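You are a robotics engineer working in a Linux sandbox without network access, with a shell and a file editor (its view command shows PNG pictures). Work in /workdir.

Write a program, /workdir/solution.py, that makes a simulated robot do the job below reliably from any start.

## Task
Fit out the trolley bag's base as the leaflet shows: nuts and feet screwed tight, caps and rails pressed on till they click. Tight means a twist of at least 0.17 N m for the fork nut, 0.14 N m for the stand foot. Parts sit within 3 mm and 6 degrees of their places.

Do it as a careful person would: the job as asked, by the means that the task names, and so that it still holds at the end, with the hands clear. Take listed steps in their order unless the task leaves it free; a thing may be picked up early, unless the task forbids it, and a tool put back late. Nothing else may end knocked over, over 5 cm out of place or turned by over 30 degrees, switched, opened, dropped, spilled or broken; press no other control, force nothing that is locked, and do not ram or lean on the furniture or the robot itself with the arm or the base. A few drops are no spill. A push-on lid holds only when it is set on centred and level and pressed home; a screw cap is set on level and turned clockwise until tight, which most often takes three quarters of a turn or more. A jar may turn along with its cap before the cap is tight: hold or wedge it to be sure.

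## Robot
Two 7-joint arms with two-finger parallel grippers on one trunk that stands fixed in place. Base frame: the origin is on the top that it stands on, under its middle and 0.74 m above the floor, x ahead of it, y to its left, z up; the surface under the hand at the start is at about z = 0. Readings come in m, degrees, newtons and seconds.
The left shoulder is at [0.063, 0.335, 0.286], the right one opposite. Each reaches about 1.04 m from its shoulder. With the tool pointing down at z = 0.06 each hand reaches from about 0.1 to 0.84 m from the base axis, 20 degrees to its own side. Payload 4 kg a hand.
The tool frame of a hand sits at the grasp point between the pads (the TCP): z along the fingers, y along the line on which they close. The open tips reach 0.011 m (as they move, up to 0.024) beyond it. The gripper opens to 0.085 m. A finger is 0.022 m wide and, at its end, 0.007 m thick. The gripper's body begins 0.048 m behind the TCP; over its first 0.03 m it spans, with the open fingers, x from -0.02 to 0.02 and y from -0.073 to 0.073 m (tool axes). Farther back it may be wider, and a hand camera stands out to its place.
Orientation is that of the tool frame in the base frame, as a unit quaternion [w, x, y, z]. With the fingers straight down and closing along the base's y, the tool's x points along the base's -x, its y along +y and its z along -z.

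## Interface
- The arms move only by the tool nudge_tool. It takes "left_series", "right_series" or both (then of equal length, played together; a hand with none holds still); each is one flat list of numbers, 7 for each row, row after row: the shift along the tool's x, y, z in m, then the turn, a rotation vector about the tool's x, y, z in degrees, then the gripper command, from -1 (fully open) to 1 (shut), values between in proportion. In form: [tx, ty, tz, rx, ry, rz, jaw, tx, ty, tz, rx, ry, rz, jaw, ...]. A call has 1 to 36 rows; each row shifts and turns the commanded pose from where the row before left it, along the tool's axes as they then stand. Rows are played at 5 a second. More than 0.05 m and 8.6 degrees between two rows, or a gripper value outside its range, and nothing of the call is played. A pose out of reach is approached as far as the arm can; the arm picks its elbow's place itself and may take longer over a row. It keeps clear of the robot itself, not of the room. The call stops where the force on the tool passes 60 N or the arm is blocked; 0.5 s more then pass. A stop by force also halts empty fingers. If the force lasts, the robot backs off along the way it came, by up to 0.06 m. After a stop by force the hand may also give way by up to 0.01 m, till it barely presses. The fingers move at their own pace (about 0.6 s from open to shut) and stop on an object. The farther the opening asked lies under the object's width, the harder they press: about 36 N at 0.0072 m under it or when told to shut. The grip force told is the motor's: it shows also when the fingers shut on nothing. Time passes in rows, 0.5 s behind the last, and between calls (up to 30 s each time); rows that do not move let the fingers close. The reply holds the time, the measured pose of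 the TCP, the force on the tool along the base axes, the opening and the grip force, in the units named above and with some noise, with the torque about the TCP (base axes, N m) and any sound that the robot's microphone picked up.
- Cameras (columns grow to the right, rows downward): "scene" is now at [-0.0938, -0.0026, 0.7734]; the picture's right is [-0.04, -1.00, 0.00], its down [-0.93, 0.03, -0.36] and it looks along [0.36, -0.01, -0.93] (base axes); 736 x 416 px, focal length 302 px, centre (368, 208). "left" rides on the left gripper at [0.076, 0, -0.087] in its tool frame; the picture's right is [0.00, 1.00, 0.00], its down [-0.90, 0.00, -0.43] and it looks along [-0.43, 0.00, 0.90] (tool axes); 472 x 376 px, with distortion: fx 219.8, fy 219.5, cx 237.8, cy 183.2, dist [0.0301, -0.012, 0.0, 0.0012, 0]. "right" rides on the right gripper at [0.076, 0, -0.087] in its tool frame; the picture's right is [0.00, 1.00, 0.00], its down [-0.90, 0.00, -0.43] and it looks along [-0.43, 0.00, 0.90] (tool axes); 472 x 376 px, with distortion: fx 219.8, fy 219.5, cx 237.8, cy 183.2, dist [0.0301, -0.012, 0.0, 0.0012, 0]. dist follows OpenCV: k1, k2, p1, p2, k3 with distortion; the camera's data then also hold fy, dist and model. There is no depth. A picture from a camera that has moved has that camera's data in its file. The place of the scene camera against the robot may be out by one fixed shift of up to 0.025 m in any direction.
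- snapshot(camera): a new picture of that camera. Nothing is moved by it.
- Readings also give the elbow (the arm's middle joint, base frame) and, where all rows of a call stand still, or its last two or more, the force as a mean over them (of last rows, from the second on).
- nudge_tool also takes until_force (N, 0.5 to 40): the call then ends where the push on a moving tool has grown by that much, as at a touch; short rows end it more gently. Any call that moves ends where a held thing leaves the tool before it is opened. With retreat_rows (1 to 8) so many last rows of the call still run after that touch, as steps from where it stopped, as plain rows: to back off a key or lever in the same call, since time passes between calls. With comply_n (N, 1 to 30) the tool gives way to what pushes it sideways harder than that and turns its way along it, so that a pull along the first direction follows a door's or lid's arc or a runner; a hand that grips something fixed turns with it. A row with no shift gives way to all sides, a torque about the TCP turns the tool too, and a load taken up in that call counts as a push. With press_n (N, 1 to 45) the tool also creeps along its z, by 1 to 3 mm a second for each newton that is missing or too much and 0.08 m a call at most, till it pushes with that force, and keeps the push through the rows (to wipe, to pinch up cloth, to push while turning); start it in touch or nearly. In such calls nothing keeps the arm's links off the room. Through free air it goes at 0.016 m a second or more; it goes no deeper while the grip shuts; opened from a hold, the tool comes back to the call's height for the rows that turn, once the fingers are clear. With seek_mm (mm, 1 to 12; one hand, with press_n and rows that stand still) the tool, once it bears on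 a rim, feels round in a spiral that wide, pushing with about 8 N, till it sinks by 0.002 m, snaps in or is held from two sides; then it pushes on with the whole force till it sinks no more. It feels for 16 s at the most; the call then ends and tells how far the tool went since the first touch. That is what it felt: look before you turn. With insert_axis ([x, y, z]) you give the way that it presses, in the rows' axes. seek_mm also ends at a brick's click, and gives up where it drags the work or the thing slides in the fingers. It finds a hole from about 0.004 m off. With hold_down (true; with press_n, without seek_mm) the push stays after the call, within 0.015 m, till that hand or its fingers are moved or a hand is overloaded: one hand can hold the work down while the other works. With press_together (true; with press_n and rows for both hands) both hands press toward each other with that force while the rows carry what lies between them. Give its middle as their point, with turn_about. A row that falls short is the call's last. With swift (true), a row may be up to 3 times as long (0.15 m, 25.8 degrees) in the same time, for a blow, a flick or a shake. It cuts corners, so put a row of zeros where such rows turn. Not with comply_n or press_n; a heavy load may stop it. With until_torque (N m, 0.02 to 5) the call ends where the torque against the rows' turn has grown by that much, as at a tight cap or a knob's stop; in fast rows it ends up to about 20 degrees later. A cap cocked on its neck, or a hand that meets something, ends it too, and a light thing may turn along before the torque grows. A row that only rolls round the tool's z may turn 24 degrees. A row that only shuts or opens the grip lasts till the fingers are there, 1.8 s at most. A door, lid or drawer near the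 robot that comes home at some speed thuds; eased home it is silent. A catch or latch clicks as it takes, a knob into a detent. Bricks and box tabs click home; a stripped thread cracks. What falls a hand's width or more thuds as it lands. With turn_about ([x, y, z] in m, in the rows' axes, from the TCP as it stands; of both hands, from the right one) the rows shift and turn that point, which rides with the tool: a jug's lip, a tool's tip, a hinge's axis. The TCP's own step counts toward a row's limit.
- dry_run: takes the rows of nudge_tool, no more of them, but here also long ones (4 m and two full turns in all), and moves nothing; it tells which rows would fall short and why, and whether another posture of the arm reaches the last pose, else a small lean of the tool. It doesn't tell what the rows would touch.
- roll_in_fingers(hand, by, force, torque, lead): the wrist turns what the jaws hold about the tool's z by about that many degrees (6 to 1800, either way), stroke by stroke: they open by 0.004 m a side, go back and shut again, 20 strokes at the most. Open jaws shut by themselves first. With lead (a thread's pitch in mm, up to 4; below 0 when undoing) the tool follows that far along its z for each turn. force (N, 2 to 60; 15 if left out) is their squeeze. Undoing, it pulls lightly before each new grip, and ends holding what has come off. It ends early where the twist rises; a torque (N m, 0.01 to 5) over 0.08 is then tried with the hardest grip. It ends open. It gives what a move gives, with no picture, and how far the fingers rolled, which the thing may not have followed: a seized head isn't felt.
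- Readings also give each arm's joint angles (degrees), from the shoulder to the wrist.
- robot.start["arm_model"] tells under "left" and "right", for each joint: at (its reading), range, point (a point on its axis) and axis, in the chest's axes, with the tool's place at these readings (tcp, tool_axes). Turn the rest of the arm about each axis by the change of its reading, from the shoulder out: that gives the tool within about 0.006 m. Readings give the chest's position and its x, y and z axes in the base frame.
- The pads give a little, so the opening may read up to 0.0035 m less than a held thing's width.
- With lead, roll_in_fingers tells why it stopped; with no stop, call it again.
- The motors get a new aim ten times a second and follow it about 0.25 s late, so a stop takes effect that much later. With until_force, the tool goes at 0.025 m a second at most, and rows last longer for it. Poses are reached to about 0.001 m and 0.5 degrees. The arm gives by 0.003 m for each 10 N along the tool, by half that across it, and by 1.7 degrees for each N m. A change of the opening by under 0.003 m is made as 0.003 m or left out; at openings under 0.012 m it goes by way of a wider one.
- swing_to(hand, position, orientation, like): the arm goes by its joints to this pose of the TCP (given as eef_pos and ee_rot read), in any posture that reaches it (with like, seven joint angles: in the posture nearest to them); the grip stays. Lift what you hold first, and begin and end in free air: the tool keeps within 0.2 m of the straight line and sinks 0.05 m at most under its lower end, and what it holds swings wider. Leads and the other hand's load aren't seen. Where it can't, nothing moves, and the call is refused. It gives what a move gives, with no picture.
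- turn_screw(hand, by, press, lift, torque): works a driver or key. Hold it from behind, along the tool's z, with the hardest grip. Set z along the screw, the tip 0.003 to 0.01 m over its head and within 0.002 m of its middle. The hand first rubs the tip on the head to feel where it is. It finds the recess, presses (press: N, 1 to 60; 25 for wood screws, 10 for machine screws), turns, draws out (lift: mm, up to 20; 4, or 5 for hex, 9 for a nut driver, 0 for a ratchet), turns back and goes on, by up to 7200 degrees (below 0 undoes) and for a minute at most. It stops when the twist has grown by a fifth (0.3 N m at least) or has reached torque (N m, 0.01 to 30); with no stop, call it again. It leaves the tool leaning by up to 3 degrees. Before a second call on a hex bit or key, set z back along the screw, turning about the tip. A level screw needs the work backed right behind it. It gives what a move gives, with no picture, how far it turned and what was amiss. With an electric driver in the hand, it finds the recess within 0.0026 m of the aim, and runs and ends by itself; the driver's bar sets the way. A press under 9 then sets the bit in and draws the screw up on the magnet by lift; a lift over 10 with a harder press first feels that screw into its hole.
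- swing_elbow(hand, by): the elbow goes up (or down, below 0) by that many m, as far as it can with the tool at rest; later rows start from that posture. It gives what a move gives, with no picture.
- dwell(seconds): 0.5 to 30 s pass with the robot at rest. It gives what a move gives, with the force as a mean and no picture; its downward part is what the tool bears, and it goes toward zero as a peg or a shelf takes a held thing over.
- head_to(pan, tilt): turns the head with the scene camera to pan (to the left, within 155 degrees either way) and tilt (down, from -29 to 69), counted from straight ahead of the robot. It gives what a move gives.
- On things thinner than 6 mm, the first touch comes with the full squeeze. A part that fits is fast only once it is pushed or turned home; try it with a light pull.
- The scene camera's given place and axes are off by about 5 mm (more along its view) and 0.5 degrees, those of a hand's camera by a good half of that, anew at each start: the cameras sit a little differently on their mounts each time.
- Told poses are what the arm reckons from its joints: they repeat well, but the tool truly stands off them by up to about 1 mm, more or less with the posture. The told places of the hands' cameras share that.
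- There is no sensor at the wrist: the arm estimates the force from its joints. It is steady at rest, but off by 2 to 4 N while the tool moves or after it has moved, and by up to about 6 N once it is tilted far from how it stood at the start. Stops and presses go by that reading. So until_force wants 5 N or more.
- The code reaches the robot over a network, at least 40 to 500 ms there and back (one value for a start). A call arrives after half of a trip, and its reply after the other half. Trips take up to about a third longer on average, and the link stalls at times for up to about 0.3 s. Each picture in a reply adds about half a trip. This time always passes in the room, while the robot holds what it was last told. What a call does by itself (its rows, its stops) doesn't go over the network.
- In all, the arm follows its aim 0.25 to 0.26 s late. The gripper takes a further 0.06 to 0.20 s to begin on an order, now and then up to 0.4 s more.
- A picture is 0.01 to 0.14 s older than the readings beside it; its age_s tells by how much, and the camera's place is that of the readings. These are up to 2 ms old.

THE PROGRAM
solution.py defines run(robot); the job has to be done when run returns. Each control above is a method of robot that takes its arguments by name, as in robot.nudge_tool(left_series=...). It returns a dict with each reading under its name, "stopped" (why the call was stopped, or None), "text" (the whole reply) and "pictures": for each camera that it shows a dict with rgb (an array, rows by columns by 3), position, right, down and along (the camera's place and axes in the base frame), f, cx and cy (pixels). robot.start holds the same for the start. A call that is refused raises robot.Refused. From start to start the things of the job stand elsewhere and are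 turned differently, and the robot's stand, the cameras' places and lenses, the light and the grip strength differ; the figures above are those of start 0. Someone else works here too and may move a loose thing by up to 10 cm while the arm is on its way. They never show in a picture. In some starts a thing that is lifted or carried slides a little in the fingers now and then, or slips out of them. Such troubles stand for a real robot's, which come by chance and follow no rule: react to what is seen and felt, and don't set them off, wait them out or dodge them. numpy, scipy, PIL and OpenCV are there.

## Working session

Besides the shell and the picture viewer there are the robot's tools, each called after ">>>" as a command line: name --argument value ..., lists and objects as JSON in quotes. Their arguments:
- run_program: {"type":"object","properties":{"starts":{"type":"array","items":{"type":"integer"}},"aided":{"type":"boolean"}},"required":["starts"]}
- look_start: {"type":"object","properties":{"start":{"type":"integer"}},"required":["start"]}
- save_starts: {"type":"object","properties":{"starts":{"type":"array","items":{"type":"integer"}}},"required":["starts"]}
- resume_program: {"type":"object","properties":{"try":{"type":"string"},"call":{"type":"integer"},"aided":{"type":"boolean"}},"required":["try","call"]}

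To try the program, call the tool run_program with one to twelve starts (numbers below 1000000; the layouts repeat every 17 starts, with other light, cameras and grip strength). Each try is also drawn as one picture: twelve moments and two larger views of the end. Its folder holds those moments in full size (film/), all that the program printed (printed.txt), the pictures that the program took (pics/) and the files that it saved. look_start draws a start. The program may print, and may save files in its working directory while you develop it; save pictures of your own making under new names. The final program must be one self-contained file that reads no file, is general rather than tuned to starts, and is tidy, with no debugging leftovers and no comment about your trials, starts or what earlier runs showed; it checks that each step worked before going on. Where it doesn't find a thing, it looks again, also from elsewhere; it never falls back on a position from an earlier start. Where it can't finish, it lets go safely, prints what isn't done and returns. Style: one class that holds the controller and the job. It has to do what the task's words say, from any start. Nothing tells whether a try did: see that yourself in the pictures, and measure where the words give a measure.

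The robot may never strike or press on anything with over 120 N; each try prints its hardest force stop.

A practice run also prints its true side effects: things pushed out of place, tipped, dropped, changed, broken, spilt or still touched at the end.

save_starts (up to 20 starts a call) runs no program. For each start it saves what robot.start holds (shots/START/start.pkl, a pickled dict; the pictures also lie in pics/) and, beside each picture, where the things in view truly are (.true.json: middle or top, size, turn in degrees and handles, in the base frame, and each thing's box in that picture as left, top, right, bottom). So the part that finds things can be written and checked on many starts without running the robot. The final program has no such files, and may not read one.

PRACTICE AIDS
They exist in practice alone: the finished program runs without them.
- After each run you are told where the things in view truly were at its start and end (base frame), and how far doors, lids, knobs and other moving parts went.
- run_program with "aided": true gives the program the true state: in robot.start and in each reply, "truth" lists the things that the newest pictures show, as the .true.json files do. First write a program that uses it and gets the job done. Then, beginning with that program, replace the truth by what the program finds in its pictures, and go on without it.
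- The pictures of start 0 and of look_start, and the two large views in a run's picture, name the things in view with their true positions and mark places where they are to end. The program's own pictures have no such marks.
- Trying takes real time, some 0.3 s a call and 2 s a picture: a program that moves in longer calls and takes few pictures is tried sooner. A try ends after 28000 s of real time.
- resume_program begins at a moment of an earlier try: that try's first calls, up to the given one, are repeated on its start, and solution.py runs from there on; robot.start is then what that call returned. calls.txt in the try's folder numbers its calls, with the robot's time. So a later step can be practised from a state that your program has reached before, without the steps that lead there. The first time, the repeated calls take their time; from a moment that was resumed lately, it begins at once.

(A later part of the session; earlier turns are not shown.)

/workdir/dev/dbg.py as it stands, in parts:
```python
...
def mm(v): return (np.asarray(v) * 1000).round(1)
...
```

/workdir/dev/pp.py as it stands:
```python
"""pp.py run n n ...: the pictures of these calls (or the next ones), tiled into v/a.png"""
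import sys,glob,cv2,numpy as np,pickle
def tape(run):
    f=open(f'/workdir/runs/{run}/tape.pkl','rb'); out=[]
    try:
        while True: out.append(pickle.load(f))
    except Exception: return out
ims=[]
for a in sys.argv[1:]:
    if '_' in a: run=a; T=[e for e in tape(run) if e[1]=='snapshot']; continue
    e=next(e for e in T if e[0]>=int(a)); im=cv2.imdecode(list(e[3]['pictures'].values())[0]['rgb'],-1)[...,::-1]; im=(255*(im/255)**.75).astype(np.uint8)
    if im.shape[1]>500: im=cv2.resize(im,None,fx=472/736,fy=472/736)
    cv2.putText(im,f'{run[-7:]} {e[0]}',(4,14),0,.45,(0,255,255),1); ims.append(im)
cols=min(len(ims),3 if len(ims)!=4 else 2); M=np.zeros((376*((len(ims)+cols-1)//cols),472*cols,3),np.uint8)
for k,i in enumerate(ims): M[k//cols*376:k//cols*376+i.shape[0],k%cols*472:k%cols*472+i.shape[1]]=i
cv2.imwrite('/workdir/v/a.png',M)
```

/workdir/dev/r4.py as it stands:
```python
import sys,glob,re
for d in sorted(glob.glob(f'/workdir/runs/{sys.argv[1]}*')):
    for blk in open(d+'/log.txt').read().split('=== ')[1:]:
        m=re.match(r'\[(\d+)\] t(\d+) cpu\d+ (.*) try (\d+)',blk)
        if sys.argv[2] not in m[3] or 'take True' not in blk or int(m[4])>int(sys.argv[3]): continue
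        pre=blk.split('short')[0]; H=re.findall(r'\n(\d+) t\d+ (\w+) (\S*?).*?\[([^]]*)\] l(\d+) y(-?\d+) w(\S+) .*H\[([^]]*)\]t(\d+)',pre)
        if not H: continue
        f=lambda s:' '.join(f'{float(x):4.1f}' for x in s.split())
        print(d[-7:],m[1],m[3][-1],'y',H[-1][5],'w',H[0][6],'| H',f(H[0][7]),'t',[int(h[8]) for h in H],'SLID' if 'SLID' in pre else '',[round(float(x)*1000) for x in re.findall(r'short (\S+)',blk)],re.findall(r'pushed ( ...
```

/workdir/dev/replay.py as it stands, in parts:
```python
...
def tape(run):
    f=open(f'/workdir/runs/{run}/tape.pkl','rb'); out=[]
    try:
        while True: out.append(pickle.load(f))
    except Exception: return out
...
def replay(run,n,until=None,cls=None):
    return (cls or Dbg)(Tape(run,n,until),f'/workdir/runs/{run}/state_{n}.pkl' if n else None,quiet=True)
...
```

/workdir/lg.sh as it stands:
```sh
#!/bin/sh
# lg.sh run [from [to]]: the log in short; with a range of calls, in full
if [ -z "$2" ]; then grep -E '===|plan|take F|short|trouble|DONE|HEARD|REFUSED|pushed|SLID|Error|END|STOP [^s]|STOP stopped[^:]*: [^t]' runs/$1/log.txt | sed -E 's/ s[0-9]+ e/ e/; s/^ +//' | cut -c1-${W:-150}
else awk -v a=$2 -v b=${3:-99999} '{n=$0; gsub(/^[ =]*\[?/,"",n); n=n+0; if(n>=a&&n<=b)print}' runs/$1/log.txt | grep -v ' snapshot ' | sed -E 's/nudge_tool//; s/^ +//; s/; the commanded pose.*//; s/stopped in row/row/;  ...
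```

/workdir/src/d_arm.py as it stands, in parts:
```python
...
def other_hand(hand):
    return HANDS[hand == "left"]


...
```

View /workdir/start0/pics/000_scene.png

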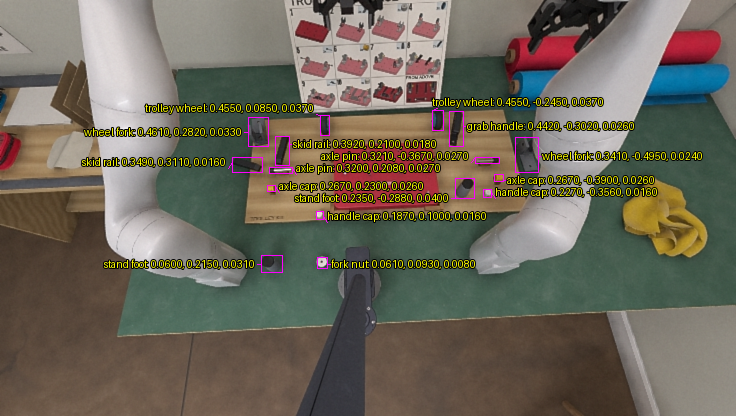

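```bash
cd /workdir && python3 dev/r4.py 016 "axle pin" 1; python3 dev/r4.py 016 "axle cap" 1; ./lg.sh 016_start1 194 272
```

```text
_start0 208 L y 1 w 15.7 | H  2.5 -0.4 -2.4 t [90, 90, 91, 91, 92, 94] SLID [14, 35, 46, 35] []
_start0 274 R y 1 w 15.7 | H  1.8  0.7 -4.7 t [90, 88, 87, 87, 87, 87]  [50, 49, 49, 48] []
_start1 217 R y -0 w 15.7 | H  1.0  0.4 -0.1 t [90, 91, 90, 90, 90, 90]  [1] []
start10 171 L y -179 w 15.6 | H  2.3  0.5 -3.6 t [90, 90, 90, 90, 90, 90]  [52, 51, 52, 3] []
start10 255 R y 0 w 16.1 | H -0.4 -0.7  1.4 t [95, 95, 89, 89, 88, 88] SLID [49, 50, 50, 50] []
start14 166 L y -0 w 15.7 | H  0.6  1.1 -1.9 t [90, 90, 91, 91, 91, 92]  [15, 15, 23, 46] []
start14 264 R y 180 w 15.7 | H -1.2 -0.6 -1.0 t [90, 89, 91, 91, 91, 91]  [14, 1] []
start16 219 L y 0 w 15.7 | H  1.3  0.7 -1.3 t [90, 90, 91, 91, 91, 91]  [0] []
_start2 223 L y 0 w 15.5 | H  0.2 -0.2 -1.2 t [90, 89, 90, 90, 90, 90]  [1] []
_start2 243 R y -1 w 15.5 | H -0.0 -0.3 -0.5 t [90, 90, 90, 90, 89, 89]  [0] []
_start3 183 L y 0 w 15.5 | H -0.3  0.6 -0.6 t [90, 91, 91, 91, 92, 92]  [14, 1] []
_start3 207 R y 180 w 15.5 | H  1.2  0.5 -1.3 t [90, 90, 91, 91, 91, 92]  [1] []
_start5 215 L y 180 w 15.6 | H  0.7  1.2 -3.2 t [90, 89, 88, 88, 88, 85] SLID [41, 41, 42, 42] []
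_start5 334 R y 180 w 15.6 | H  0.4 -0.8 -0.6 t [95, 90, 91, 91, 91, 90]  [0] []
_start6 190 L y -180 w 15.6 | H -0.3  0.1 -2.0 t [90, 89, 89, 89, 88, 89]  [1] []
_start6 210 R y 180 w 15.6 | H -0.6 -0.8 -1.8 t [90, 90, 91, 91, 91, 90]  [1] []
_start7 205 L y -0 w 15.6 | H -1.0 -0.7 -2.3 t [90, 89, 91, 91, 91, 91]  [1] []
_start7 225 R y 180 w 15.6 | H -0.2  0.7  0.1 t [90, 90, 90, 90, 85, 86] SLID [47, 47, 47, 47] []
_start8 199 L y 1 w 15.7 | H -0.6 -0.5 -0.5 t [90, 90, 91, 91, 91, 91]  [16, 46, 48, 1] []
_start9 181 L y -0 w 15.5 | H  1.1  0.4 -2.2 t [90, 90, 92, 92, 92, 91]  [5, 1] []
_start9 205 R y -180 w 15.5 | H  1.2  0.4 -1.4 t [90, 90, 91, 91, 91, 91]  [1] []
_start0 358 L y 0 w 17.5 | H -0.3 -0.5 -1.6 t [90, 91, 90, 90, 90, 90, 90, 90, 90] SLID [1] ['0.0024']
_start1 237 L y 0 w 17.7 | H -0.4 -0.2 -1.1 t [90, 89, 88, 88, 88, 88, 88, 89, 89] SLID [1] ['0.0042']
_start1 272 R y 180 w 17.7 | H  0.6 -0.2  1.3 t [90, 89, 88, 88, 88, 88, 88, 88, 88] SLID [1] ['0.0093']
start14 288 L y 0 w 17.6 | H  0.7  0.3 -2.2 t [90, 90, 90, 90, 90, 90, 89, 90, 89]  [1] ['0.0098']
start14 363 R y 180 w 17.6 | H -1.7 -0.1 -0.0 t [90, 90, 90, 90, 90, 90, 90, 90, 90]  [0] ['0.0031']
start16 275 L y 0 w 17.5 | H  0.2  0.6 -1.1 t [90, 90, 89, 89, 90, 89, 89, 90, 89] SLID [1] ['0.0059']
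_start2 263 L y 0 w 17.5 | H -0.1 -0.1 -2.2 t [90, 89, 89, 89, 89, 89, 89, 89, 89]  [1] ['0.0023']
_start2 298 R y -180 w 18.2 | H -0.9 -0.1  1.0 t [90, 87, 89, 89, 89, 89, 89, 89, 89] SLID [1] ['0.0076']
_start3 239 L y 1 w 17.8 | H  0.6  0.4 -0.9 t [90, 90, 89, 89, 89, 89, 89, 90, 90]  [1] ['0.0073']
_start3 360 R y -180 w 17.8 | H -1.0  0.6 -1.2 t [90, 88, 88, 88, 88, 88, 88, 89, 89] SLID [1] ['0.0051']
_start5 354 R y 179 w 17.5 | H -1.3  0.3 -0.1 t [90, 89, 89, 89, 89, 89, 89, 89, 89]  [1] ['0.0109']
_start6 243 L y 1 w 17.6 | H -0.5 -0.1 -1.1 t [90, 89, 89, 89, 89, 89, 89, 89, 89]  [0] ['0.0038']
_start6 278 R y 180 w 17.6 | H  0.2  0.6  1.3 t [90, 91, 89, 89, 89, 89, 88, 89, 88] SLID [1] ['0.0037']
_start7 323 L y -0 w 17.7 | H -0.7 -0.8 -1.4 t [90, 90, 89, 89, 89, 89, 89, 89, 89] SLID [1] ['0.0073']
_start7 405 R y 180 w 17.7 | H -1.9  0.4  0.6 t [90, 89, 90, 90, 90, 90, 90, 89, 89] SLID [0] ['0.0042']
_start8 385 R y 180 w 17.9 | H -0.6 -0.3 -0.2 t [90, 88, 88, 88, 88, 88, 88, 88, 88] SLID [1] ['0.0041']
_start9 237 L y 0 w 17.6 | H  0.0  0.0 -1.4 t [90, 88, 88, 88, 89, 89, 89, 89, 89]  [0] ['0.0083']
_start9 315 R y -109 w 17.6 | H -1.3  0.0  1.4 t [90, 87]  [] []
[194]   pan share 0.8575 565.3393
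[194]   pan [289.4 -79.9  36.2] [ 0.06 -0.09 -0.06]
[194]   standoff [0.57 0.58 0.59 0.58 0.56 0.53 0.49 0.44] 79.6295
[194] confirm -0.0000 True
[194] DONE wheel R true-est [ 0.7 -0.1 -1. ] yaw-180.0 tilt90
=== [194] t650 cpu41 axle pin L try 1
[194] plan right axle pin[231 166  17]z0.00 s199 e0.51 g2.4 cost4.2 lean0 w16 open32 rest None
195 t653   r[ 351.2 -187.5  163.1] l0 y-90 w50.5 F[1 1 0]
196 t656 swing_to  r[279.2 198.9 145.9] l0 y2 w50.5 F[1 0 0] dq52 off0
[197]   - handle cap[255  68  44]z1.00 s91 e0.56 g1.7
[197]   - axle pin[270  70  41]z1.00 s201 e0.45 g1.5
[197]   - axle pin[231 166  17]z0.00 s199 e0.51 g2.4
[197] take False
=== [197] t656 cpu43 axle pin L try 2
[197] plan right axle pin[321 207  25]z-0.01 s585 e0.76 g1.5 cost3.4 lean1 w16 open32 rest None
198 t658   r[279.5 198.7 146.1] l0 y2 w50.5 F[1 0 0]
199 t660 swing_to  r[270.5 237.9 154.9] l0 y-1 w50.5 F[2 0 0] dq9 off1
201 t661   r[320.9 237.1 146.6] l1 y-1 w50.5 F[ 0 -1  1]
202 t663   r[320.6 236.9  99.4] l0 y-1 w50.5 F[1 0 1]
[203]   - axle pin[321 207  24]z-0.01 s367 e0.75 g1.5
[203]   - axle cap[266 232  26]z-0.02 s314 e0.66 g1.5
[203]   - skid rail[374 309  15]z0.98 s2421 e0.64 g1.5
[203]   + axle pin[320 207  26]z0.00 s1382 e0.75 g0.9 true-est [0.2 0.7 0.7] yaw-180.0 tilt90
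[203]   + axle cap[266 231  26]z-0.01 s1136 e0.64 g0.9 true-est [ 0.6 -0.8  0.5] yaw180.0 tilt90
[203]   + skid rail[374 308  15]z0.98 s6204 e0.61 g0.8 true-est [0.  0.9 1.4] yaw123.0 tilt13
204 t665   r[320.7 238.1 100.7] l0 y-1 w31.6 F[0 1 1]
205 t668  {'until_force': 6} r[320.  238.6  45.2] l0 y-1 w31.6 F[1 1 1]
206 t669   r[320.1 238.7  45.6] l0 y-1 w15.7 F[1 1 2]
207 t671   r[319.9 238.3 151.6] l0 y-1 w15.7 F[ 1  1 -1] H[ 0.8  0.4 -0.8]t90
[207] take True
208 t673 swing_to  r[301.2 113.7 152. ] l0 y-0 w15.7 F[1 3 0] dq31 off2 H[ 0.3 -0.2 -0.5]t90
[209]   held share [0.86 0.88 0.72 0.69] 94.5955
[209]   held [-0.3 -0.4  0.1] [ 0.   -0.71 -0.58] true-est [0.1 0.6 0.3] yaw-179.0 tilt90
[209]   pan share 0.7012 154.0471
[209]   pan [289.5 -80.4  36.6] [-0.03 -0.    0.11]
210 t675   r[351.9 116.4 152.1] l1 y-1 w15.7 F[0 0 0] H[ 0.4  0.5 -0.7]t91
211 t676   r[351.1 116.1  90.6] l1 y-1 w15.7 F[0 0 1] H[ 0.7  0.3 -1.2]t91
[212]   held share [0.82 0.84 0.63 0.51] 94.7530
[212]   held [-0.4 -0.4 -0. ] [ 0.   -0.88 -0.5 ] true-est [0.6 0.1 0.9] yaw177.0 tilt91
[212]   pan share 0.7317 219.4359
[212]   pan [290.2 -80.8  36.7] [-0.03  0.02  0.45]
[212] aim [0.35 0.06 0.09] None
213 t677   r[351.6 113.3  90.7] l1 y-0 w15.7 F[0 2 0] H[ 0.5  0.6 -1.1]t91
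214 t681  {'until_force': 6} r[351.1  60.7  90.9] l1 y-0 w15.7 F[0 3 3] H[ 0. -0. -1.]t90
[214] short 0.0004
215 t682   r[350.7  61.1  90.2] l1 y-0 w22.3 F[0 1 0]
216 t684   r[350.8  60.  145.8] l1 y-0 w22.3 F[ 1  1 -1]
[217]   pan share 0.8231 446.9773
[217]   pan [289.5 -80.5  36.7] [-0.01 -0.03  0.06]
[217]   standoff [0.78 0.74 0.35 0.36 0.35 0.33 0.16 0.22] 39.6425
[217] confirm 0.0004 True
[217] DONE axle pin L true-est [-0.3  1.  -0. ] yaw-180.0 tilt90
=== [217] t684 cpu46 axle pin R try 1
[217] plan right axle pin[ 320 -367   25]z0.01 s2681 e0.72 g0.7 cost5.3 lean1 w16 open32 rest None
218 t686   r[351.   59.9 145.4] l1 y-0 w50.5 F[ 1  1 -1]
219 t690 swing_to  r[ 370.5 -398.8  154.4] l1 y0 w50.5 F[1 2 0] dq68 off0
221 t692   r[ 319.7 -399.1  146. ] l0 y0 w50.5 F[2 1 0]
222 t693   r[ 319.7 -398.9   99.1] l0 y0 w50.5 F[1 1 1]
224 t694   r[ 320.5 -400.3   99.8] l1 y-0 w32.5 F[1 1 0]
225 t697  {'until_force': 6} r[ 320.3 -399.2   45.3] l1 y-0 w32.5 F[1 0 1]
226 t698   r[ 320.  -399.2   45.2] l1 y-0 w15.7 F[-1  0  1]
227 t700   r[ 320.3 -399.3  152.8] l1 y-0 w15.7 F[1 0 0] H[ 1.   0.4 -0.1]t90
[227] take True
228 t702 swing_to  r[ 301.6 -274.   152.1] l0 y0 w15.7 F[ 0 -1  0] dq29 off5 H[ 0.9 -0.4 -1.2]t91
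[229]   held share [0.79 0.86 0.69 0.62] 154.3461
[229]   held [-0.6 -0.3  0.1] [ 0.   -1.03  0.05] true-est [-0.1  1.5  1.7] yaw3.0 tilt91
[229]   pan share 0.7981 551.1001
[229]   pan [290.9 -80.2  37.1] [ 0.1  -0.07 -0.28]
230 t704   r[ 352.2 -277.1  151.6] l1 y-0 w15.7 F[0 0 0] H[ 0.7 -0.3 -0.2]t90
231 t705   r[ 352.6 -276.7   91.8] l1 y-0 w15.7 F[1 1 2] H[ 0.3  0.2 -1. ]t90
[232]   held share [0.71 0.76 0.72 0.59] 159.3623
[232]   held [-0.2  0.2  0.2] [ 0.   -0.51  0.27] true-est [-0.1  0.4  0.3] yaw-2.0 tilt90
[232]   pan share 0.7580 1001.8671
[232]   pan [290.3 -80.3  36.9] [ 0.22 -0.04 -0.19]
[232] aim [ 0.35 -0.22  0.09] None
233 t707   r[ 351.9 -274.6   91. ] l1 y-0 w15.7 F[0 0 0] H[ 0.4  0.1 -1.1]t90
234 t711  {'until_force': 6} r[ 351.3 -222.    91.3] l1 y-0 w15.7 F[ 0  0 -2] H[ 0.8 -0.3 -0.8]t90
[234] short 0.0008
235 t712   r[ 351.4 -222.    91.4] l1 y-0 w22.3 F[0 0 1]
236 t713   r[ 351.3 -222.2  146.6] l1 y-0 w22.3 F[ 0  0 -1]
[237]   pan share 0.8067 652.1516
[237]   pan [289.6 -79.7  36.6] [ 0.09 -0.07 -0.02]
[237]   standoff [0.77 0.8  0.51 0.34 0.29 0.26 0.16 0.27] 42.0175
[237] confirm 0.0012 True
[237] DONE axle pin R true-est [-0.7 -0.8 -0. ] yaw0.0 tilt90
=== [237] t713 cpu48 axle cap L try 1
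[237] plan right axle cap[266 231  26]z-0.01 s1136 e0.64 g0.9 cost2.9 lean1 w18 open34 rest None
238 t715   r[ 351.2 -222.3  147.1] l1 y-0 w50.5 F[ 1  0 -2]
239 t718 swing_to  r[316.2 221.4 156.4] l1 y-1 w50.5 F[2 1 0] dq62 off1
241 t720   r[265.9 223.7 146.5] l1 y-1 w50.5 F[2 1 0]
242 t722   r[266.1 224.1 102. ] l1 y-1 w50.5 F[1 1 1]
244 t724   r[266.7 222.1 102.3] l1 y-1 w34.5 F[0 0 1]
245 t726  {'until_force': 6} r[265.9 223.6  46.9] l1 y-1 w34.5 F[2 0 0]
246 t728   r[266.  223.9  47.2] l1 y-1 w17.7 F[0 0 0]
247 t730   r[266.1 223.9 155.5] l1 y-1 w17.7 F[ 0  0 -1] H[-0.4 -0.2 -1.1]t90
[247] take True
248 t732 swing_to  r[301.6 -19.9 155.9] l0 y-0 w17.7 F[0 1 0] dq41 off3 H[-0.2  0.5 -0.8]t89
[249]   held share [0.77 0.84 0.4  0.4 ] 112.7828
[249]   SLID [-1.5 -0.   1.5] [-0.    0.38  0.01] true-est [0.5 1.3 2.3] yaw-173.0 tilt89
[249]   pan share 0.8527 727.6451
[249]   pan [289.6 -79.7  36.7] [ 0.12 -0.07  0.15]
250 t734   r[351.2 -63.3 157. ] l0 y0 w17.7 F[0 1 0] H[ 0.9 -0.2 -2.3]t88
251 t735   r[351.6 -62.9  76.5] l1 y0 w17.7 F[1 1 1] H[ 1.6  0.4 -2.8]t88
252 t738  {'until_force': 6} r[351.1 -63.5  66.8] l1 y0 w17.7 F[0 1 2] H[ 1.2 -0.1 -2.5]t88 STOP row 7: touch
253 t739   r[351.5 -64.1  99.1] l0 y0 w17.7 F[ 1  0 -1] H[ 1.7 -0.5 -2.2]t88
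254 t740   r[351.4 -21.   94.5] l1 y0 w17.7 F[ 1 -1  0] H[ 1.7 -0.4 -2.8]t88
[255]   held share [0.82 0.83 0.42 0.44] 111.8413
[255]   held [-0.5 -0.   0.1] [-0.   -0.28 -0.05] true-est [-0.4  2.2  2.9] yaw-169.0 tilt88
[255]   pan share 0.8133 1508.2588
[255]   pan [289.6 -79.9  36.4] [ 0.2  -0.13  0.13]
[255] aim [ 0.35 -0.    0.1 ] 0.0922
256 t741   r[351.2 -18.   91.7] l0 y0 w17.7 F[1 0 0] H[ 1.5 -0.3 -2.5]t89
257 t742  {'until_force': 6} r[351.2  -4.3  92.6] l0 y0 w17.7 F[ 2 -2  0] H[ 1.8 -0.3 -2.6]t89
[257] short 0.0008
[257]   pan share 0.8329 1410.4412
[257]   pan [289.5 -79.9  36.4] [ 0.21 -0.11  0.07]
[258]   standoff [0.42 0.61 0.65 0.52 0.3  0.37 0.28 0.22] 61.3568
[258] pushed 0.0042
259 t744   r[351.5  -3.3  92.4] l0 y0 w26.7 F[2 0 0]
260 t746   r[350.9  -3.5 147.6] l0 y0 w26.7 F[ 1  0 -2]
261 t747   r[350.9  -3.4 147.1] l0 y0 w85.3 F[ 1  0 -2]
262 t752 swing_to  r[351.9 -23.9 192.3] l0 y90 w85.3 F[1 1 0] dq92 off3
[263]   pan share 0.8267 702.4124
[263]   pan [289.9 -78.9  36.9] [0.09 0.05 0.08]
264 t754   r[351.4  27.  137. ] l0 y90 w85.3 F[1 0 0]
[265]   pan share 0.8298 1386.1730
[265]   pan [290.  -79.2  37. ] [ 0.16 -0.02  0.09]
266 t755   r[351.6  27.3 137.3] l0 y90 w85.3 F[2 0 0]
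267 t758  {'until_force': 6} r[351.8  27.2  82. ] l0 y90 w85.3 F[0 1 0]
268 t760   r[351.7  27.1  81.9] l0 y90 w72.5 F[ 0  1 -1]
269 t765   r[351.8  27.4  82.9] l0 y90 w68.7 F[1 3 3] HEARD: SNAP
270 t766   r[351.6  27.1  82.5] l0 y90 w84.7 F[1 0 0]
271 t768   r[352.3  26.7 138.2] l0 y90 w84.7 F[ 1  0 -1]
[272]   pan share 0.8842 679.8130
[272]   pan [289.4 -79.5  36.8] [ 0.14 -0.02 -0.11]
[272]   standoff [0.91 0.88 0.41 0.48 0.25 0.32 0.41 0.24] 51.1262
[272] confirm 0.0003 True
[272] DONE axle cap L true-est [-0.6  0.  -0. ] yaw-180.0 tilt90
=== [272] t768 cpu52 axle cap R try 1
[272] plan right axle cap[ 268 -389   27]z-0.02 s1078 e0.85 g0.7 cost8.2 lean15 w18 open34 rest None
```

```bash
cd /workdir && grep -h REFUSED runs/016*/log.txt | cut -c1-260 | sed -E 's/\[[0-9]+\]//' | sort | uniq -c; python3 dev/pp.py 016_start1 204 208 212 216 250 256
```

```text
     18     REFUSED swing_to it found no way there; nothing moved
```

View /workdir/v/a.png

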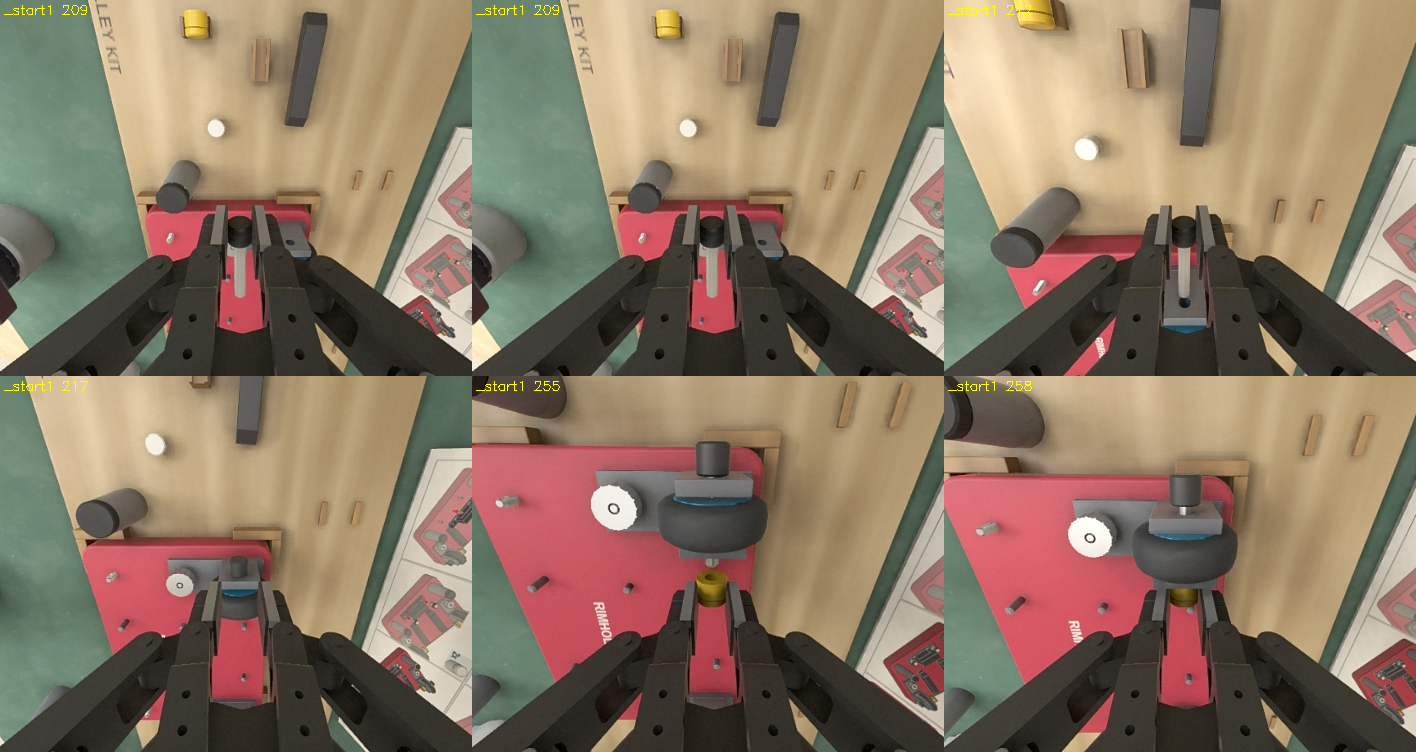

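```bash
cd /workdir && python3 dev/r3.py 016; ./lg.sh 016_start7 553 569; ./lg.sh 016_start9 449 462
```

```text
_start0 58 +1 swing wheel fork d [-1.2  0.3  1.8] tilt 0 2 down [ 0. -0.  1.] w 38.1 38.1
_start0 329 +3 nudge axle pin d [-0.  -0.7  0.2] tilt 90 97 down [ 0.1 -0.   1. ] w 16.1 16.1
_start0 430 +3 nudge stand foot d [-0.4 -0.2  4.4] tilt 1 2 down [-0. -0.  1.] w 30.8 31.5
_start0 588 +1 swing grab handle d [-0.5  0.9  2.5] tilt 0 0 down [-0.  0.  1.] w 19.9 19.9
_start0 650 +3 nudge stand foot d [-0.4 50.5 -0.3] tilt 0 0 down [-0.  0.  1.] w 16.4 16.4
_start0 653 +6 nudge grab handle d [ 0.6 -0.4 -3.3] tilt 0 0 down [-0.  0.  1.] w 16.4 16.4
_start1 60 +4 nudge wheel fork d [ 0.5 -0.9  2.7] tilt 0 4 down [ 0. -0.  1.] w 38.0 38.0
_start1 518 +3 nudge stand foot d [ 0.1 49.   0.4] tilt 0 0 down [-0. -0.  1.] w 16.8 16.8
_start1 521 +6 nudge grab handle d [ 0.7 -0.  -3. ] tilt 0 0 down [-0.  0.  1.] w 16.8 16.8
start10 226 +3 nudge axle pin d [ 0.1  0.4 -0.1] tilt 90 97 down [ 0.1 -0.   1. ] w 16.1 16.1
start10 268 +3 nudge axle pin d [0.  0.2 0.6] tilt 95 89 down [-0.1  0.   1. ] w 16.1 16.1
start10 425 +1 swing skid rail d [ 19.2  -6.5 118.5] tilt 10 0 down [0.1 0.  1. ] w 0.0 18.0
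start10 509 +3 nudge axle pin d [-34.4   0.2 -84. ] tilt 90 90 down [ 0.4 -0.   0.9] w 17.3 17.3
start10 541 +3 nudge stand foot d [ -0.  -49.2   0.1] tilt 0 0 down [ 0. -0.  1.] w 16.8 16.8
start16 153 +5 nudge fork nut d [-2.9 -3.1  3.7] tilt 90 90 down [-0.6  0.3  0.8] w 84.7 23.4
start16 156 +1 nudge fork nut d [-27.8  13.7  39. ] tilt 90 90 down [-0.6  0.3  0.8] w 84.7 84.7
start16 157 +2 nudge fork nut d [-6.   2.7  7.7] tilt 90 90 down [-0.6  0.3  0.8] w 84.7 84.7
start16 159 +4 swing trolley wheel d [ 79.  -51.2   0.4] tilt 90 90 down [ 0. -0.  1.] w 84.7 84.7
start16 160 +5 swing trolley wheel d [-130.4  -30.9    0.1] tilt 90 90 down [ 0. -0.  1.] w 84.7 84.7
start16 162 +7 swing wheel fork d [159.  -17.3   0.2] tilt 0 0 down [-0. -0.  1.] w 84.7 84.7
start16 163 +8 swing wheel fork d [-175.2 -141.1    0.2] tilt 0 0 down [0. 0. 1.] w 84.7 84.7
start16 547 +3 nudge axle pin d [-55.3  -0.1 -73.8] tilt 90 90 down [0.6 0.  0.8] w 16.8 16.8
start16 564 +3 nudge stand foot d [ 0.2 50.1 -0. ] tilt 0 0 down [-0. -0.  1.] w 16.8 16.8
start16 567 +6 nudge grab handle d [ 0.3 -0.4 -3.5] tilt 0 0 down [-0.  0.  1.] w 16.8 16.8
_start2 601 +3 nudge stand foot d [ -0.6 -50.1   0.3] tilt 0 0 down [-0. -0.  1.] w 16.8 16.8
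_start2 604 +6 nudge grab handle d [ 0.  -0.4 -3.6] tilt 0 0 down [-0. -0.  1.] w 16.8 16.8
_start5 267 +1 swing axle pin d [ 1.8 -0.8 -1.4] tilt 90 91 down [ 0. -0.  1.] w 15.6 15.6
_start5 308 +3 nudge axle pin d [-0.3 -0.6  0.5] tilt 95 91 down [0.1 0.  1. ] w 15.6 15.6
_start5 345 +1 swing axle pin d [-0.6  2.   0.7] tilt 95 90 down [-0.  0.  1.] w 15.6 15.6
_start5 669 +1 nudge stand foot d [-0.5  0.6 38.9] tilt 0 0 down [-0.  0.  1.] w 16.8 16.8
_start5 673 +5 nudge stand foot d [-3.2 52.   1.4] tilt 0 0 down [-0.  0.  1.] w 16.8 16.8
_start5 676 +8 nudge grab handle d [ 0.3  0.2 -2.6] tilt 0 0 down [-0.  0.  1.] w 16.8 16.8
_start6 443 +3 nudge axle pin d [ 11.7   0.3 -89.7] tilt 90 90 down [-0.1 -0.   1. ] w 16.7 16.7
_start6 460 +3 nudge stand foot d [ -0.6 -49.1  -1.1] tilt 0 0 down [-0. -0.  1.] w 16.7 16.7
_start6 463 +6 nudge grab handle d [-0.3  0.  -2.7] tilt 0 0 down [-0. -0.  1.] w 16.7 16.7
_start7 241 +6 nudge axle pin d [-0.3 -0.5 -0.6] tilt 90 85 down [0.1 0.  1. ] w 15.6 15.6
_start7 622 +3 nudge stand foot d [ -0.8 -50.    1.2] tilt 0 0 down [-0.  0.  1.] w 16.8 16.8
_start7 625 +6 nudge grab handle d [ 0.8  0.1 -5.4] tilt 0 0 down [-0.  0.  1.] w 16.8 16.8
269
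[553]   pan share 0.9666 228.2694
[553]   pan [289.4  19.4  36.7] [0.01 0.02 0.07]
[553]   standoff [0.81 0.79 0.74 0.65 0.6  0.55 0.58 0.55] 237.9980
[553] confirm -0.0003 True
[553] DONE grab handle L true-est [0.6 0.7 0.2] yaw-90.0 tilt0
=== [553] t1504 cpu61 handle cap L try 1
[553] plan right handle cap[183 317  16]z1.00 s143 e0.69 g1.4 cost3.0 lean0 w17 open33 rest None
554 t1507   r[ 270.  -580.   329.8] l0 y150 w49.9 F[2 1 0]
555 t1508   l[223.5  22.  148.9] l2 y180 w35.7 F[ 1  1 -1]
556 t1513 swing_to  l[269.7 580.6 329.9] l0 y30 w35.7 F[ 1  1 -2] dq97 off12
[556] REFUSED swing_to it found no way there; nothing moved
[556] REFUSED swing_to it found no way there; nothing moved
[556] REFUSED swing_to it found no way there; nothing moved
[556] REFUSED swing_to it found no way there; nothing moved
[556] REFUSED swing_to it found no way there; nothing moved
557 t1523 swing_to  r[158.2 273.9 266.1] l0 y-120 w49.9 F[1 1 0] dq115 off2
558 t1524   r[158.2 273.6 242. ] l0 y-120 w49.9 F[1 0 1]
560 t1526   r[158.2 273.6 242.3] l0 y-120 w49.9 F[1 0 1]
561 t1527   r[158.3 273.7 241.2] l0 y-120 w49.9 F[ 2 -1  2]
563 t1528   r[158.3 273.7 241.2] l0 y-120 w32.9 F[ 2 -1  2]
564 t1529  {'until_force': 6} r[158.3 273.7 241.2] l0 y-120 w32.9 F[ 2 -1  2]
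565 t1530  {'until_force': 6} r[158.3 273.7 241.2] l0 y-120 w32.9 F[ 2 -1  2]
566 t1531  {'until_force': 6} r[158.3 273.7 241.2] l0 y-120 w32.9 F[ 2 -1  2]
567 t1532  {'until_force': 6} r[158.3 273.7 241.2] l0 y-120 w32.9 F[ 2 -1  2]
568 t1533   r[158.3 273.7 241.2] l0 y-120 w32.9 F[ 2 -1  2]
569 t1534   r[158.7 273.7 296.5] l0 y-120 w32.9 F[ 2  1 -2]
[569] take False
=== [569] t1534 cpu63 handle cap L try 2
[569] plan right handle cap[184 316  16]z1.00 s332 e0.67 ginf cost0.8 lean0 w17 open33 rest None
[449]   pan share 0.9102 279.9812
[449]   pan [290.4  20.4  37.1] [-0.02  0.03 -0.14]
[449]   standoff [0.76 0.78 0.78 0.6  0.45 0.4  0.4  0.34] 142.5177
[449] confirm 0.0008 True
[449] DONE stand foot L true-est [-0.7 -0.6  0. ] yaw46.0 tilt0
=== [449] t1043 cpu84 stand foot R try 1
[449] plan right stand foot[181 216  40]z1.00 s1098 e0.79 g1.4 cost3.0 lean0 w31 open47 rest None
450 t1044   r[ 270.1 -580.1  329.5] l0 y150 w50.4 F[ 1  1 -2]
451 t1051 swing_to  l[269.9 580.1 330.3] l0 y30 w46.8 F[0 0 0] dq118 off6
[451] REFUSED swing_to it found no way there; nothing moved
[451] REFUSED swing_to it found no way there; nothing moved
[451] REFUSED swing_to it found no way there; nothing moved
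[451] REFUSED swing_to it found no way there; nothing moved
[451] REFUSED swing_to it found no way there; nothing moved
[451] REFUSED swing_to it found no way there; nothing moved
[451] REFUSED swing_to it found no way there; nothing moved
[451] REFUSED swing_to it found no way there; nothing moved
452 t1059 swing_to  r[137.3 192.7 265.4] l0 y27 w50.4 F[ 1  0 -1] dq121 off2
453 t1060   r[137.1 192.5 218. ] l0 y27 w50.4 F[ 1  1 -2]
[454]   - fork nut[236 379  21]z0.66 s216 e0.57 g1.8
455 t1061   r[138.1 192.4 217.1] l0 y27 w50.4 F[ 1  1 -2]
456 t1062   r[138.1 192.4 217.2] l0 y27 w50.4 F[ 1  1 -2]
458 t1063   r[138.  192.4 217.2] l0 y27 w47.2 F[ 1  1 -2]
459 t1064  {'until_force': 6} r[138.  192.4 217.2] l0 y27 w47.2 F[ 1  1 -2]
460 t1065  {'until_force': 6} r[138.  192.4 217.2] l0 y27 w47.2 F[ 1  1 -2]
461 t1066   r[138.  192.4 217.2] l0 y27 w47.2 F[ 1  1 -2]
462 t1067   r[138.2 192.2 272.3] l0 y27 w47.2 F[ 0 -2 -1]
[462] take False
=== [462] t1067 cpu85 stand foot R try 2
[462] plan right stand foot[181 216  40]z1.00 s2600 e0.77 ginf cost0.7 lean0 w31 open47 rest None
```

```bash
cd /workdir && export OMP_NUM_THREADS=1 OPENBLAS_NUM_THREADS=1 && cat > dev/r5.py <<'E'
exec(open('/workdir/dev/replay.py').read())
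for run in ('016_start3','016_start7','016_start9'):
    st={}
    for n,nm,k,r in tape(run):
        if isinstance(r,str):
            h=k['hand']; print(run[-7:],n,h,'from',mm(st[h+'_eef_pos']),np.round(st[h+'_joint angles']),'to',mm(k['position']),np.round(k['like']),'other',mm(st[other_hand(h)+'_eef_pos']))
        else: st.update(r)
E
python3 dev/r5.py
```

```text
_start3 431 left from [ 87.1 479.3 203.3] [ -80.   34.   77.  135.  -31.   92. -163.] to [323.    4.  228.2] [ 34.  45.  -0.  71. -24. 103. -31.] other [ 270.2 -579.6  330.3]
_start3 518 left from [ 424.  -133.3  161.3] [  56.   47.    3.   63.    5.   73. -116.] to [ 401.9 -121.4  161. ] [ 69.  32.  -0. 115. -88. -31. -40.] other [ 270.3 -579.6  330.3]
_start3 518 left from [ 424.  -133.3  161.3] [  56.   47.    3.   63.    5.   73. -116.] to [ 401.9 -121.4  161. ] [ 50.  34. -27. 115. -84. -45. -38.] other [ 270.3 -579.6  330.3]
_start3 519 left from [ 424.4 -133.   211.4] [  56.   44.    1.   58.    6.   80. -116.] to [ 401.9 -121.4  211. ] [  69.   26.   -0.  112. -102.  -32.  -23.] other [ 270.3 -579.6  330.3]
_start3 519 left from [ 424.4 -133.   211.4] [  56.   44.    1.   58.    6.   80. -116.] to [ 401.9 -121.4  211. ] [ 47.  29. -30. 112. -94. -46. -26.] other [ 270.3 -579.6  330.3]
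_start7 556 right from [ 270.  -580.   329.8] [-41.   2.  10. 100.  -0.  78. -69.] to [158.2 273.8 146.2] [  81.   49.    0.   61.   -0.   70. -111.] other [269.7 580.6 329.9]
_start7 556 right from [ 270.  -580.   329.8] [-41.   2.  10. 100.  -0.  78. -69.] to [158.2 273.8 146.2] [  72.   50.  -19.   61.   15.   71. -120.] other [269.7 580.6 329.9]
_start7 556 right from [ 270.  -580.   329.8] [-41.   2.  10. 100.  -0.  78. -69.] to [158.2 273.8 146.2] [  65.   53.  -37.   61.   30.   74. -128.] other [269.7 580.6 329.9]
_start7 556 right from [ 270.  -580.   329.8] [-41.   2.  10. 100.  -0.  78. -69.] to [158.2 273.8 196.2] [  73.   48.  -19.   56.   14.   78. -119.] other [269.7 580.6 329.9]
_start7 556 right from [ 270.  -580.   329.8] [-41.   2.  10. 100.  -0.  78. -69.] to [158.2 273.8 196.2] [  66.   50.  -38.   56.   28.   81. -127.] other [269.7 580.6 329.9]
_start9 451 right from [ 270.1 -580.1  329.5] [-41.   2.  10. 100.  -1.  78. -69.] to [137.3 192.6 170.3] [81. 36.  0. 81. -0. 62. 36.] other [269.9 580.1 330.3]
_start9 451 right from [ 270.1 -580.1  329.5] [-41.   2.  10. 100.  -1.  78. -69.] to [137.3 192.6 170.3] [ 68.  38. -23.  81.  15.  64.  23.] other [269.9 580.1 330.3]
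_start9 451 right from [ 270.1 -580.1  329.5] [-41.   2.  10. 100.  -1.  78. -69.] to [137.3 192.6 170.3] [ 95.  38.  23.  81. -16.  64.  48.] other [269.9 580.1 330.3]
_start9 451 right from [ 270.1 -580.1  329.5] [-41.   2.  10. 100.  -1.  78. -69.] to [137.3 192.6 170.3] [ 57.  43. -44.  81.  30.  68.  12.] other [269.9 580.1 330.3]
_start9 451 right from [ 270.1 -580.1  329.5] [-41.   2.  10. 100.  -1.  78. -69.] to [137.3 192.6 196.3] [81. 35.  0. 79. -0. 66. 36.] other [269.9 580.1 330.3]
_start9 451 right from [ 270.1 -580.1  329.5] [-41.   2.  10. 100.  -1.  78. -69.] to [137.3 192.6 196.3] [ 68.  36. -24.  79.  15.  68.  24.] other [269.9 580.1 330.3]
_start9 451 right from [ 270.1 -580.1  329.5] [-41.   2.  10. 100.  -1.  78. -69.] to [137.3 192.6 196.3] [ 95.  36.  24.  79. -15.  68.  47.] other [269.9 580.1 330.3]
_start9 451 right from [ 270.1 -580.1  329.5] [-41.   2.  10. 100.  -1.  78. -69.] to [137.3 192.6 196.3] [ 57.  41. -45.  79.  29.  72.  13.] other [269.9 580.1 330.3]
```

```bash
cd /workdir && cat lay.py | head -30; ls shots; cat dev/p1.py; cat dev/mock.py | head -80
```

```text
import json,pickle
SH={'fork nut':'nut','grab handle':'hand','handle cap':'hcap','skid rail':'rail','stand foot':'foot','wheel fork':'fork'}
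for s in range(17):
    th={}
    for c in ['scene','left','right']:
        for t in json.load(open(f'shots/{s}/pics/000_{c}.true.json'))['things']:
            th[(t['name'],tuple(t['centre']))]=t
    w=[k[1] for k in th if 'wheel' in k[0] and 'fork' not in k[0]]
    print(s,'wheels',[(round(a[0]*100),round(a[1]*100)) for a in w],' '.join(f"{SH[k[0]]}({k[1][0]*100:.0f},{k[1][1]*100:.0f}{',T%d'%th[k]['tilt'] if th[k]['tilt']>2 else ''})" for k in sorted(th) if k[0] in SH), set(k[0] for k in th if k[0] not in SH)-{'axle cap','axle pin','trolley wheel'} or '')
0
1
10
11
12
13
14
15
16
2
3
4
5
6
7
8
9
exec(open('/workdir/dev/v1.py').read())
def put(f,h,T,q):
    f.state[h+'_joint angles']=list(q); o=other_hand(h); f.parked={o}; f.state[o+'_joint angles']=list(f.ranked_postures(o,f.park_pose(o))[0][1])
for s in map(int,sys.argv[1:]):
    f=offline(s); T=truth_of(s); t0=time.time()
    f.parts=[Bag(kind=NAME[n],pose=p,rest=r,failures=0) for n,p,r in pickle.load(open(f'/workdir/v/survey{s}.pkl','rb'))]
    f.parts=[p for p in f.parts if p.kind is HANDLE_CAP or any(NAME[t['name']] is p.kind and np.linalg.norm(mid(p)-t['centre'])<.01 for t in T)]
    if s==12: f.parts.append(Bag(kind=NUT,pose=shift(.017,.41,.008),rest=-Z,failures=0))
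    put(f,'left',None,f.ranked_postures('left',f.park_pose('left'))[0][1]); out=[]
    for slot in f.slots:
        for k in range(3):
            t=time.time(); pl=f.plan(slot)
            if not pl: out.append(f'!!{slot.kind.name}{slot.side}:NONE {[mid(p).round(3) for p in f.parts if p.kind is slot.kind]}'); break
            h=pl.pick.hand; put(f,h,pl.pick.tool,pl.pick.joints); f.parts.remove(pl.part)
            d=f"{slot.kind.name.split()[-1]}{'LR'[slot.side<0]}:{h[0]} c{pl.cost:.0f} l{lean_of(pl.pick.tool):.0f} m{(pl.pick.opening-pl.grasp.width)*1000:.0f}"
            if pl.rest is None:
                p=f.placing(slot,h,pl.grasp,f.joints(h)); put(f,h,p.tool,p.joints); out.append(d+f'/{(p.opening-pl.grasp.width)*1000:.0f} {time.time()-t:.1f}s'); break
            st=f.staging(slot.kind,h,pl.grasp,pl.rest,start=f.joints(h)); put(f,h,st.tool,st.joints); P=st.tool@inverse(pl.grasp.pose)
            rest=max(slot.kind.twins[:,:3,:3]@pl.rest,key=lambda r:-(P[:3,:3]@r)[2])
            out.append(d+f" STAGE{(carry(inverse(f.pan)@P,slot.kind.shape.middle)*1000).round()} l{lean_of(st.tool):.0f} tip{angle_between(P[:3,:3]@rest,-Z):.0f} {time.time()-t:.1f}s")
            f.parts.append(Bag(kind=slot.kind,pose=settled(slot.kind,rest,P,f.pan),rest=rest,failures=0))
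        slot.filled=slot.done=True
        if slot.kind is AXLE_CAP:
            axle = f.pan @ shift(0.062, slot.side * 0.106, 0.035)
            options = [(abs(pitch) / 8, axle @ pointing_down(yaw, pitch) @ shift(z=-0.01)) for yaw in (0, 180) for pitch in (0, 20, -20)]
            out.append('sq'+''.join(h[0] for h in HANDS if f.access(h,options,0.078,f.obstacles())))
    print(s,f'{time.time()-t0:.0f}s',' | '.join(out))
"""A kinematic stand-in for the robot, for finding plain bugs offline."""
import pickle,json,numpy as np
class Mock:
    class Refused(Exception): pass
    def __init__(s,S,start):
        s.S=S; s.start=pickle.load(open(f'/workdir/shots/{start}/start.pkl','rb')); s.st={k:v for k,v in s.start.items() if k not in('pictures',)}
        s.arm={h:S.make_arm(s.start['arm_model'][h],s.start['chest position']) for h in S.HANDS}
        s.truth=list({(t['name'],tuple(t['centre'])):t for c in('scene','left','right') for t in json.load(open(f'/workdir/shots/{start}/pics/000_{c}.true.json'))['things']}.values())
        s.calls=0
    def pose(s,h): return s.S.pose_of(s.st[h+'_eef_pos'],s.S.Rotation.from_quat(np.roll(s.st[h+'_ee_rot'],-1)).as_matrix())
    def put(s,h,T,near):
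        Q=s.S.postures(s.arm[h],T,np.arange(-100,101,2.5))[0]; L=s.arm[h].limits
        Q=Q[((Q>L[:,0])&(Q<L[:,1])).all(1)] if len(Q) else Q
        if not len(Q): print('MOCK: unreachable',h,T[:3,3]); return False
        q=Q[((Q-near)**2).sum(1).argmin()]
        s.st[h+'_eef_pos']=T[:3,3].tolist(); s.st[h+'_ee_rot']=np.roll(s.S.Rotation.from_matrix(T[:3,:3]).as_quat(),1).tolist(); s.st[h+'_joint angles']=q.tolist(); return True
    def reply(s,dt,**k):
        s.calls+=1; s.st['time_s']+=dt+0.3; return {**s.st,'stopped':None,'text':'','pictures':{},**k}
    def swing_to(s,hand,position,orientation,like):
        d=np.abs(np.array(like)-s.st[hand+'_joint angles']).max()
        s.put(hand,s.S.pose_of(position,s.S.Rotation.from_quat(np.roll(orientation,-1)).as_matrix()),np.array(like)); return s.reply(1+d/25)
    def nudge_tool(s,left_series=None,right_series=None,**k):
        h='left' if left_series else 'right'; rows=np.array(left_series or right_series).reshape(-1,7); assert len(rows)<=36
        for r in rows:
            assert np.linalg.norm(r[:3])<=0.05 and np.linalg.norm(r[3:6])<=(8.6 if np.abs(r[[3,4]]).max()>1e-9 else 24) and abs(r[6])<=1,r
            q=np.array(s.st[h+'_joint angles'])
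            if s.put(h,s.pose(h)@s.S.pose_of(r[:3],s.S.rotation(np.radians(r[3:6]))),q) and np.abs(q-s.st[h+'_joint angles']).max()>60: print('MOCK: jump',h,q.round(),np.round(s.st[h+'_joint angles']))
            s.st[h+'_gripper_width']=(1-r[6])/2*0.085
        return s.reply(0.2*len(rows)+0.5)
    def snapshot(s,camera): return s.reply(0.1,pictures={camera:dict(s.start['pictures'][camera])},truth=s.truth)
```

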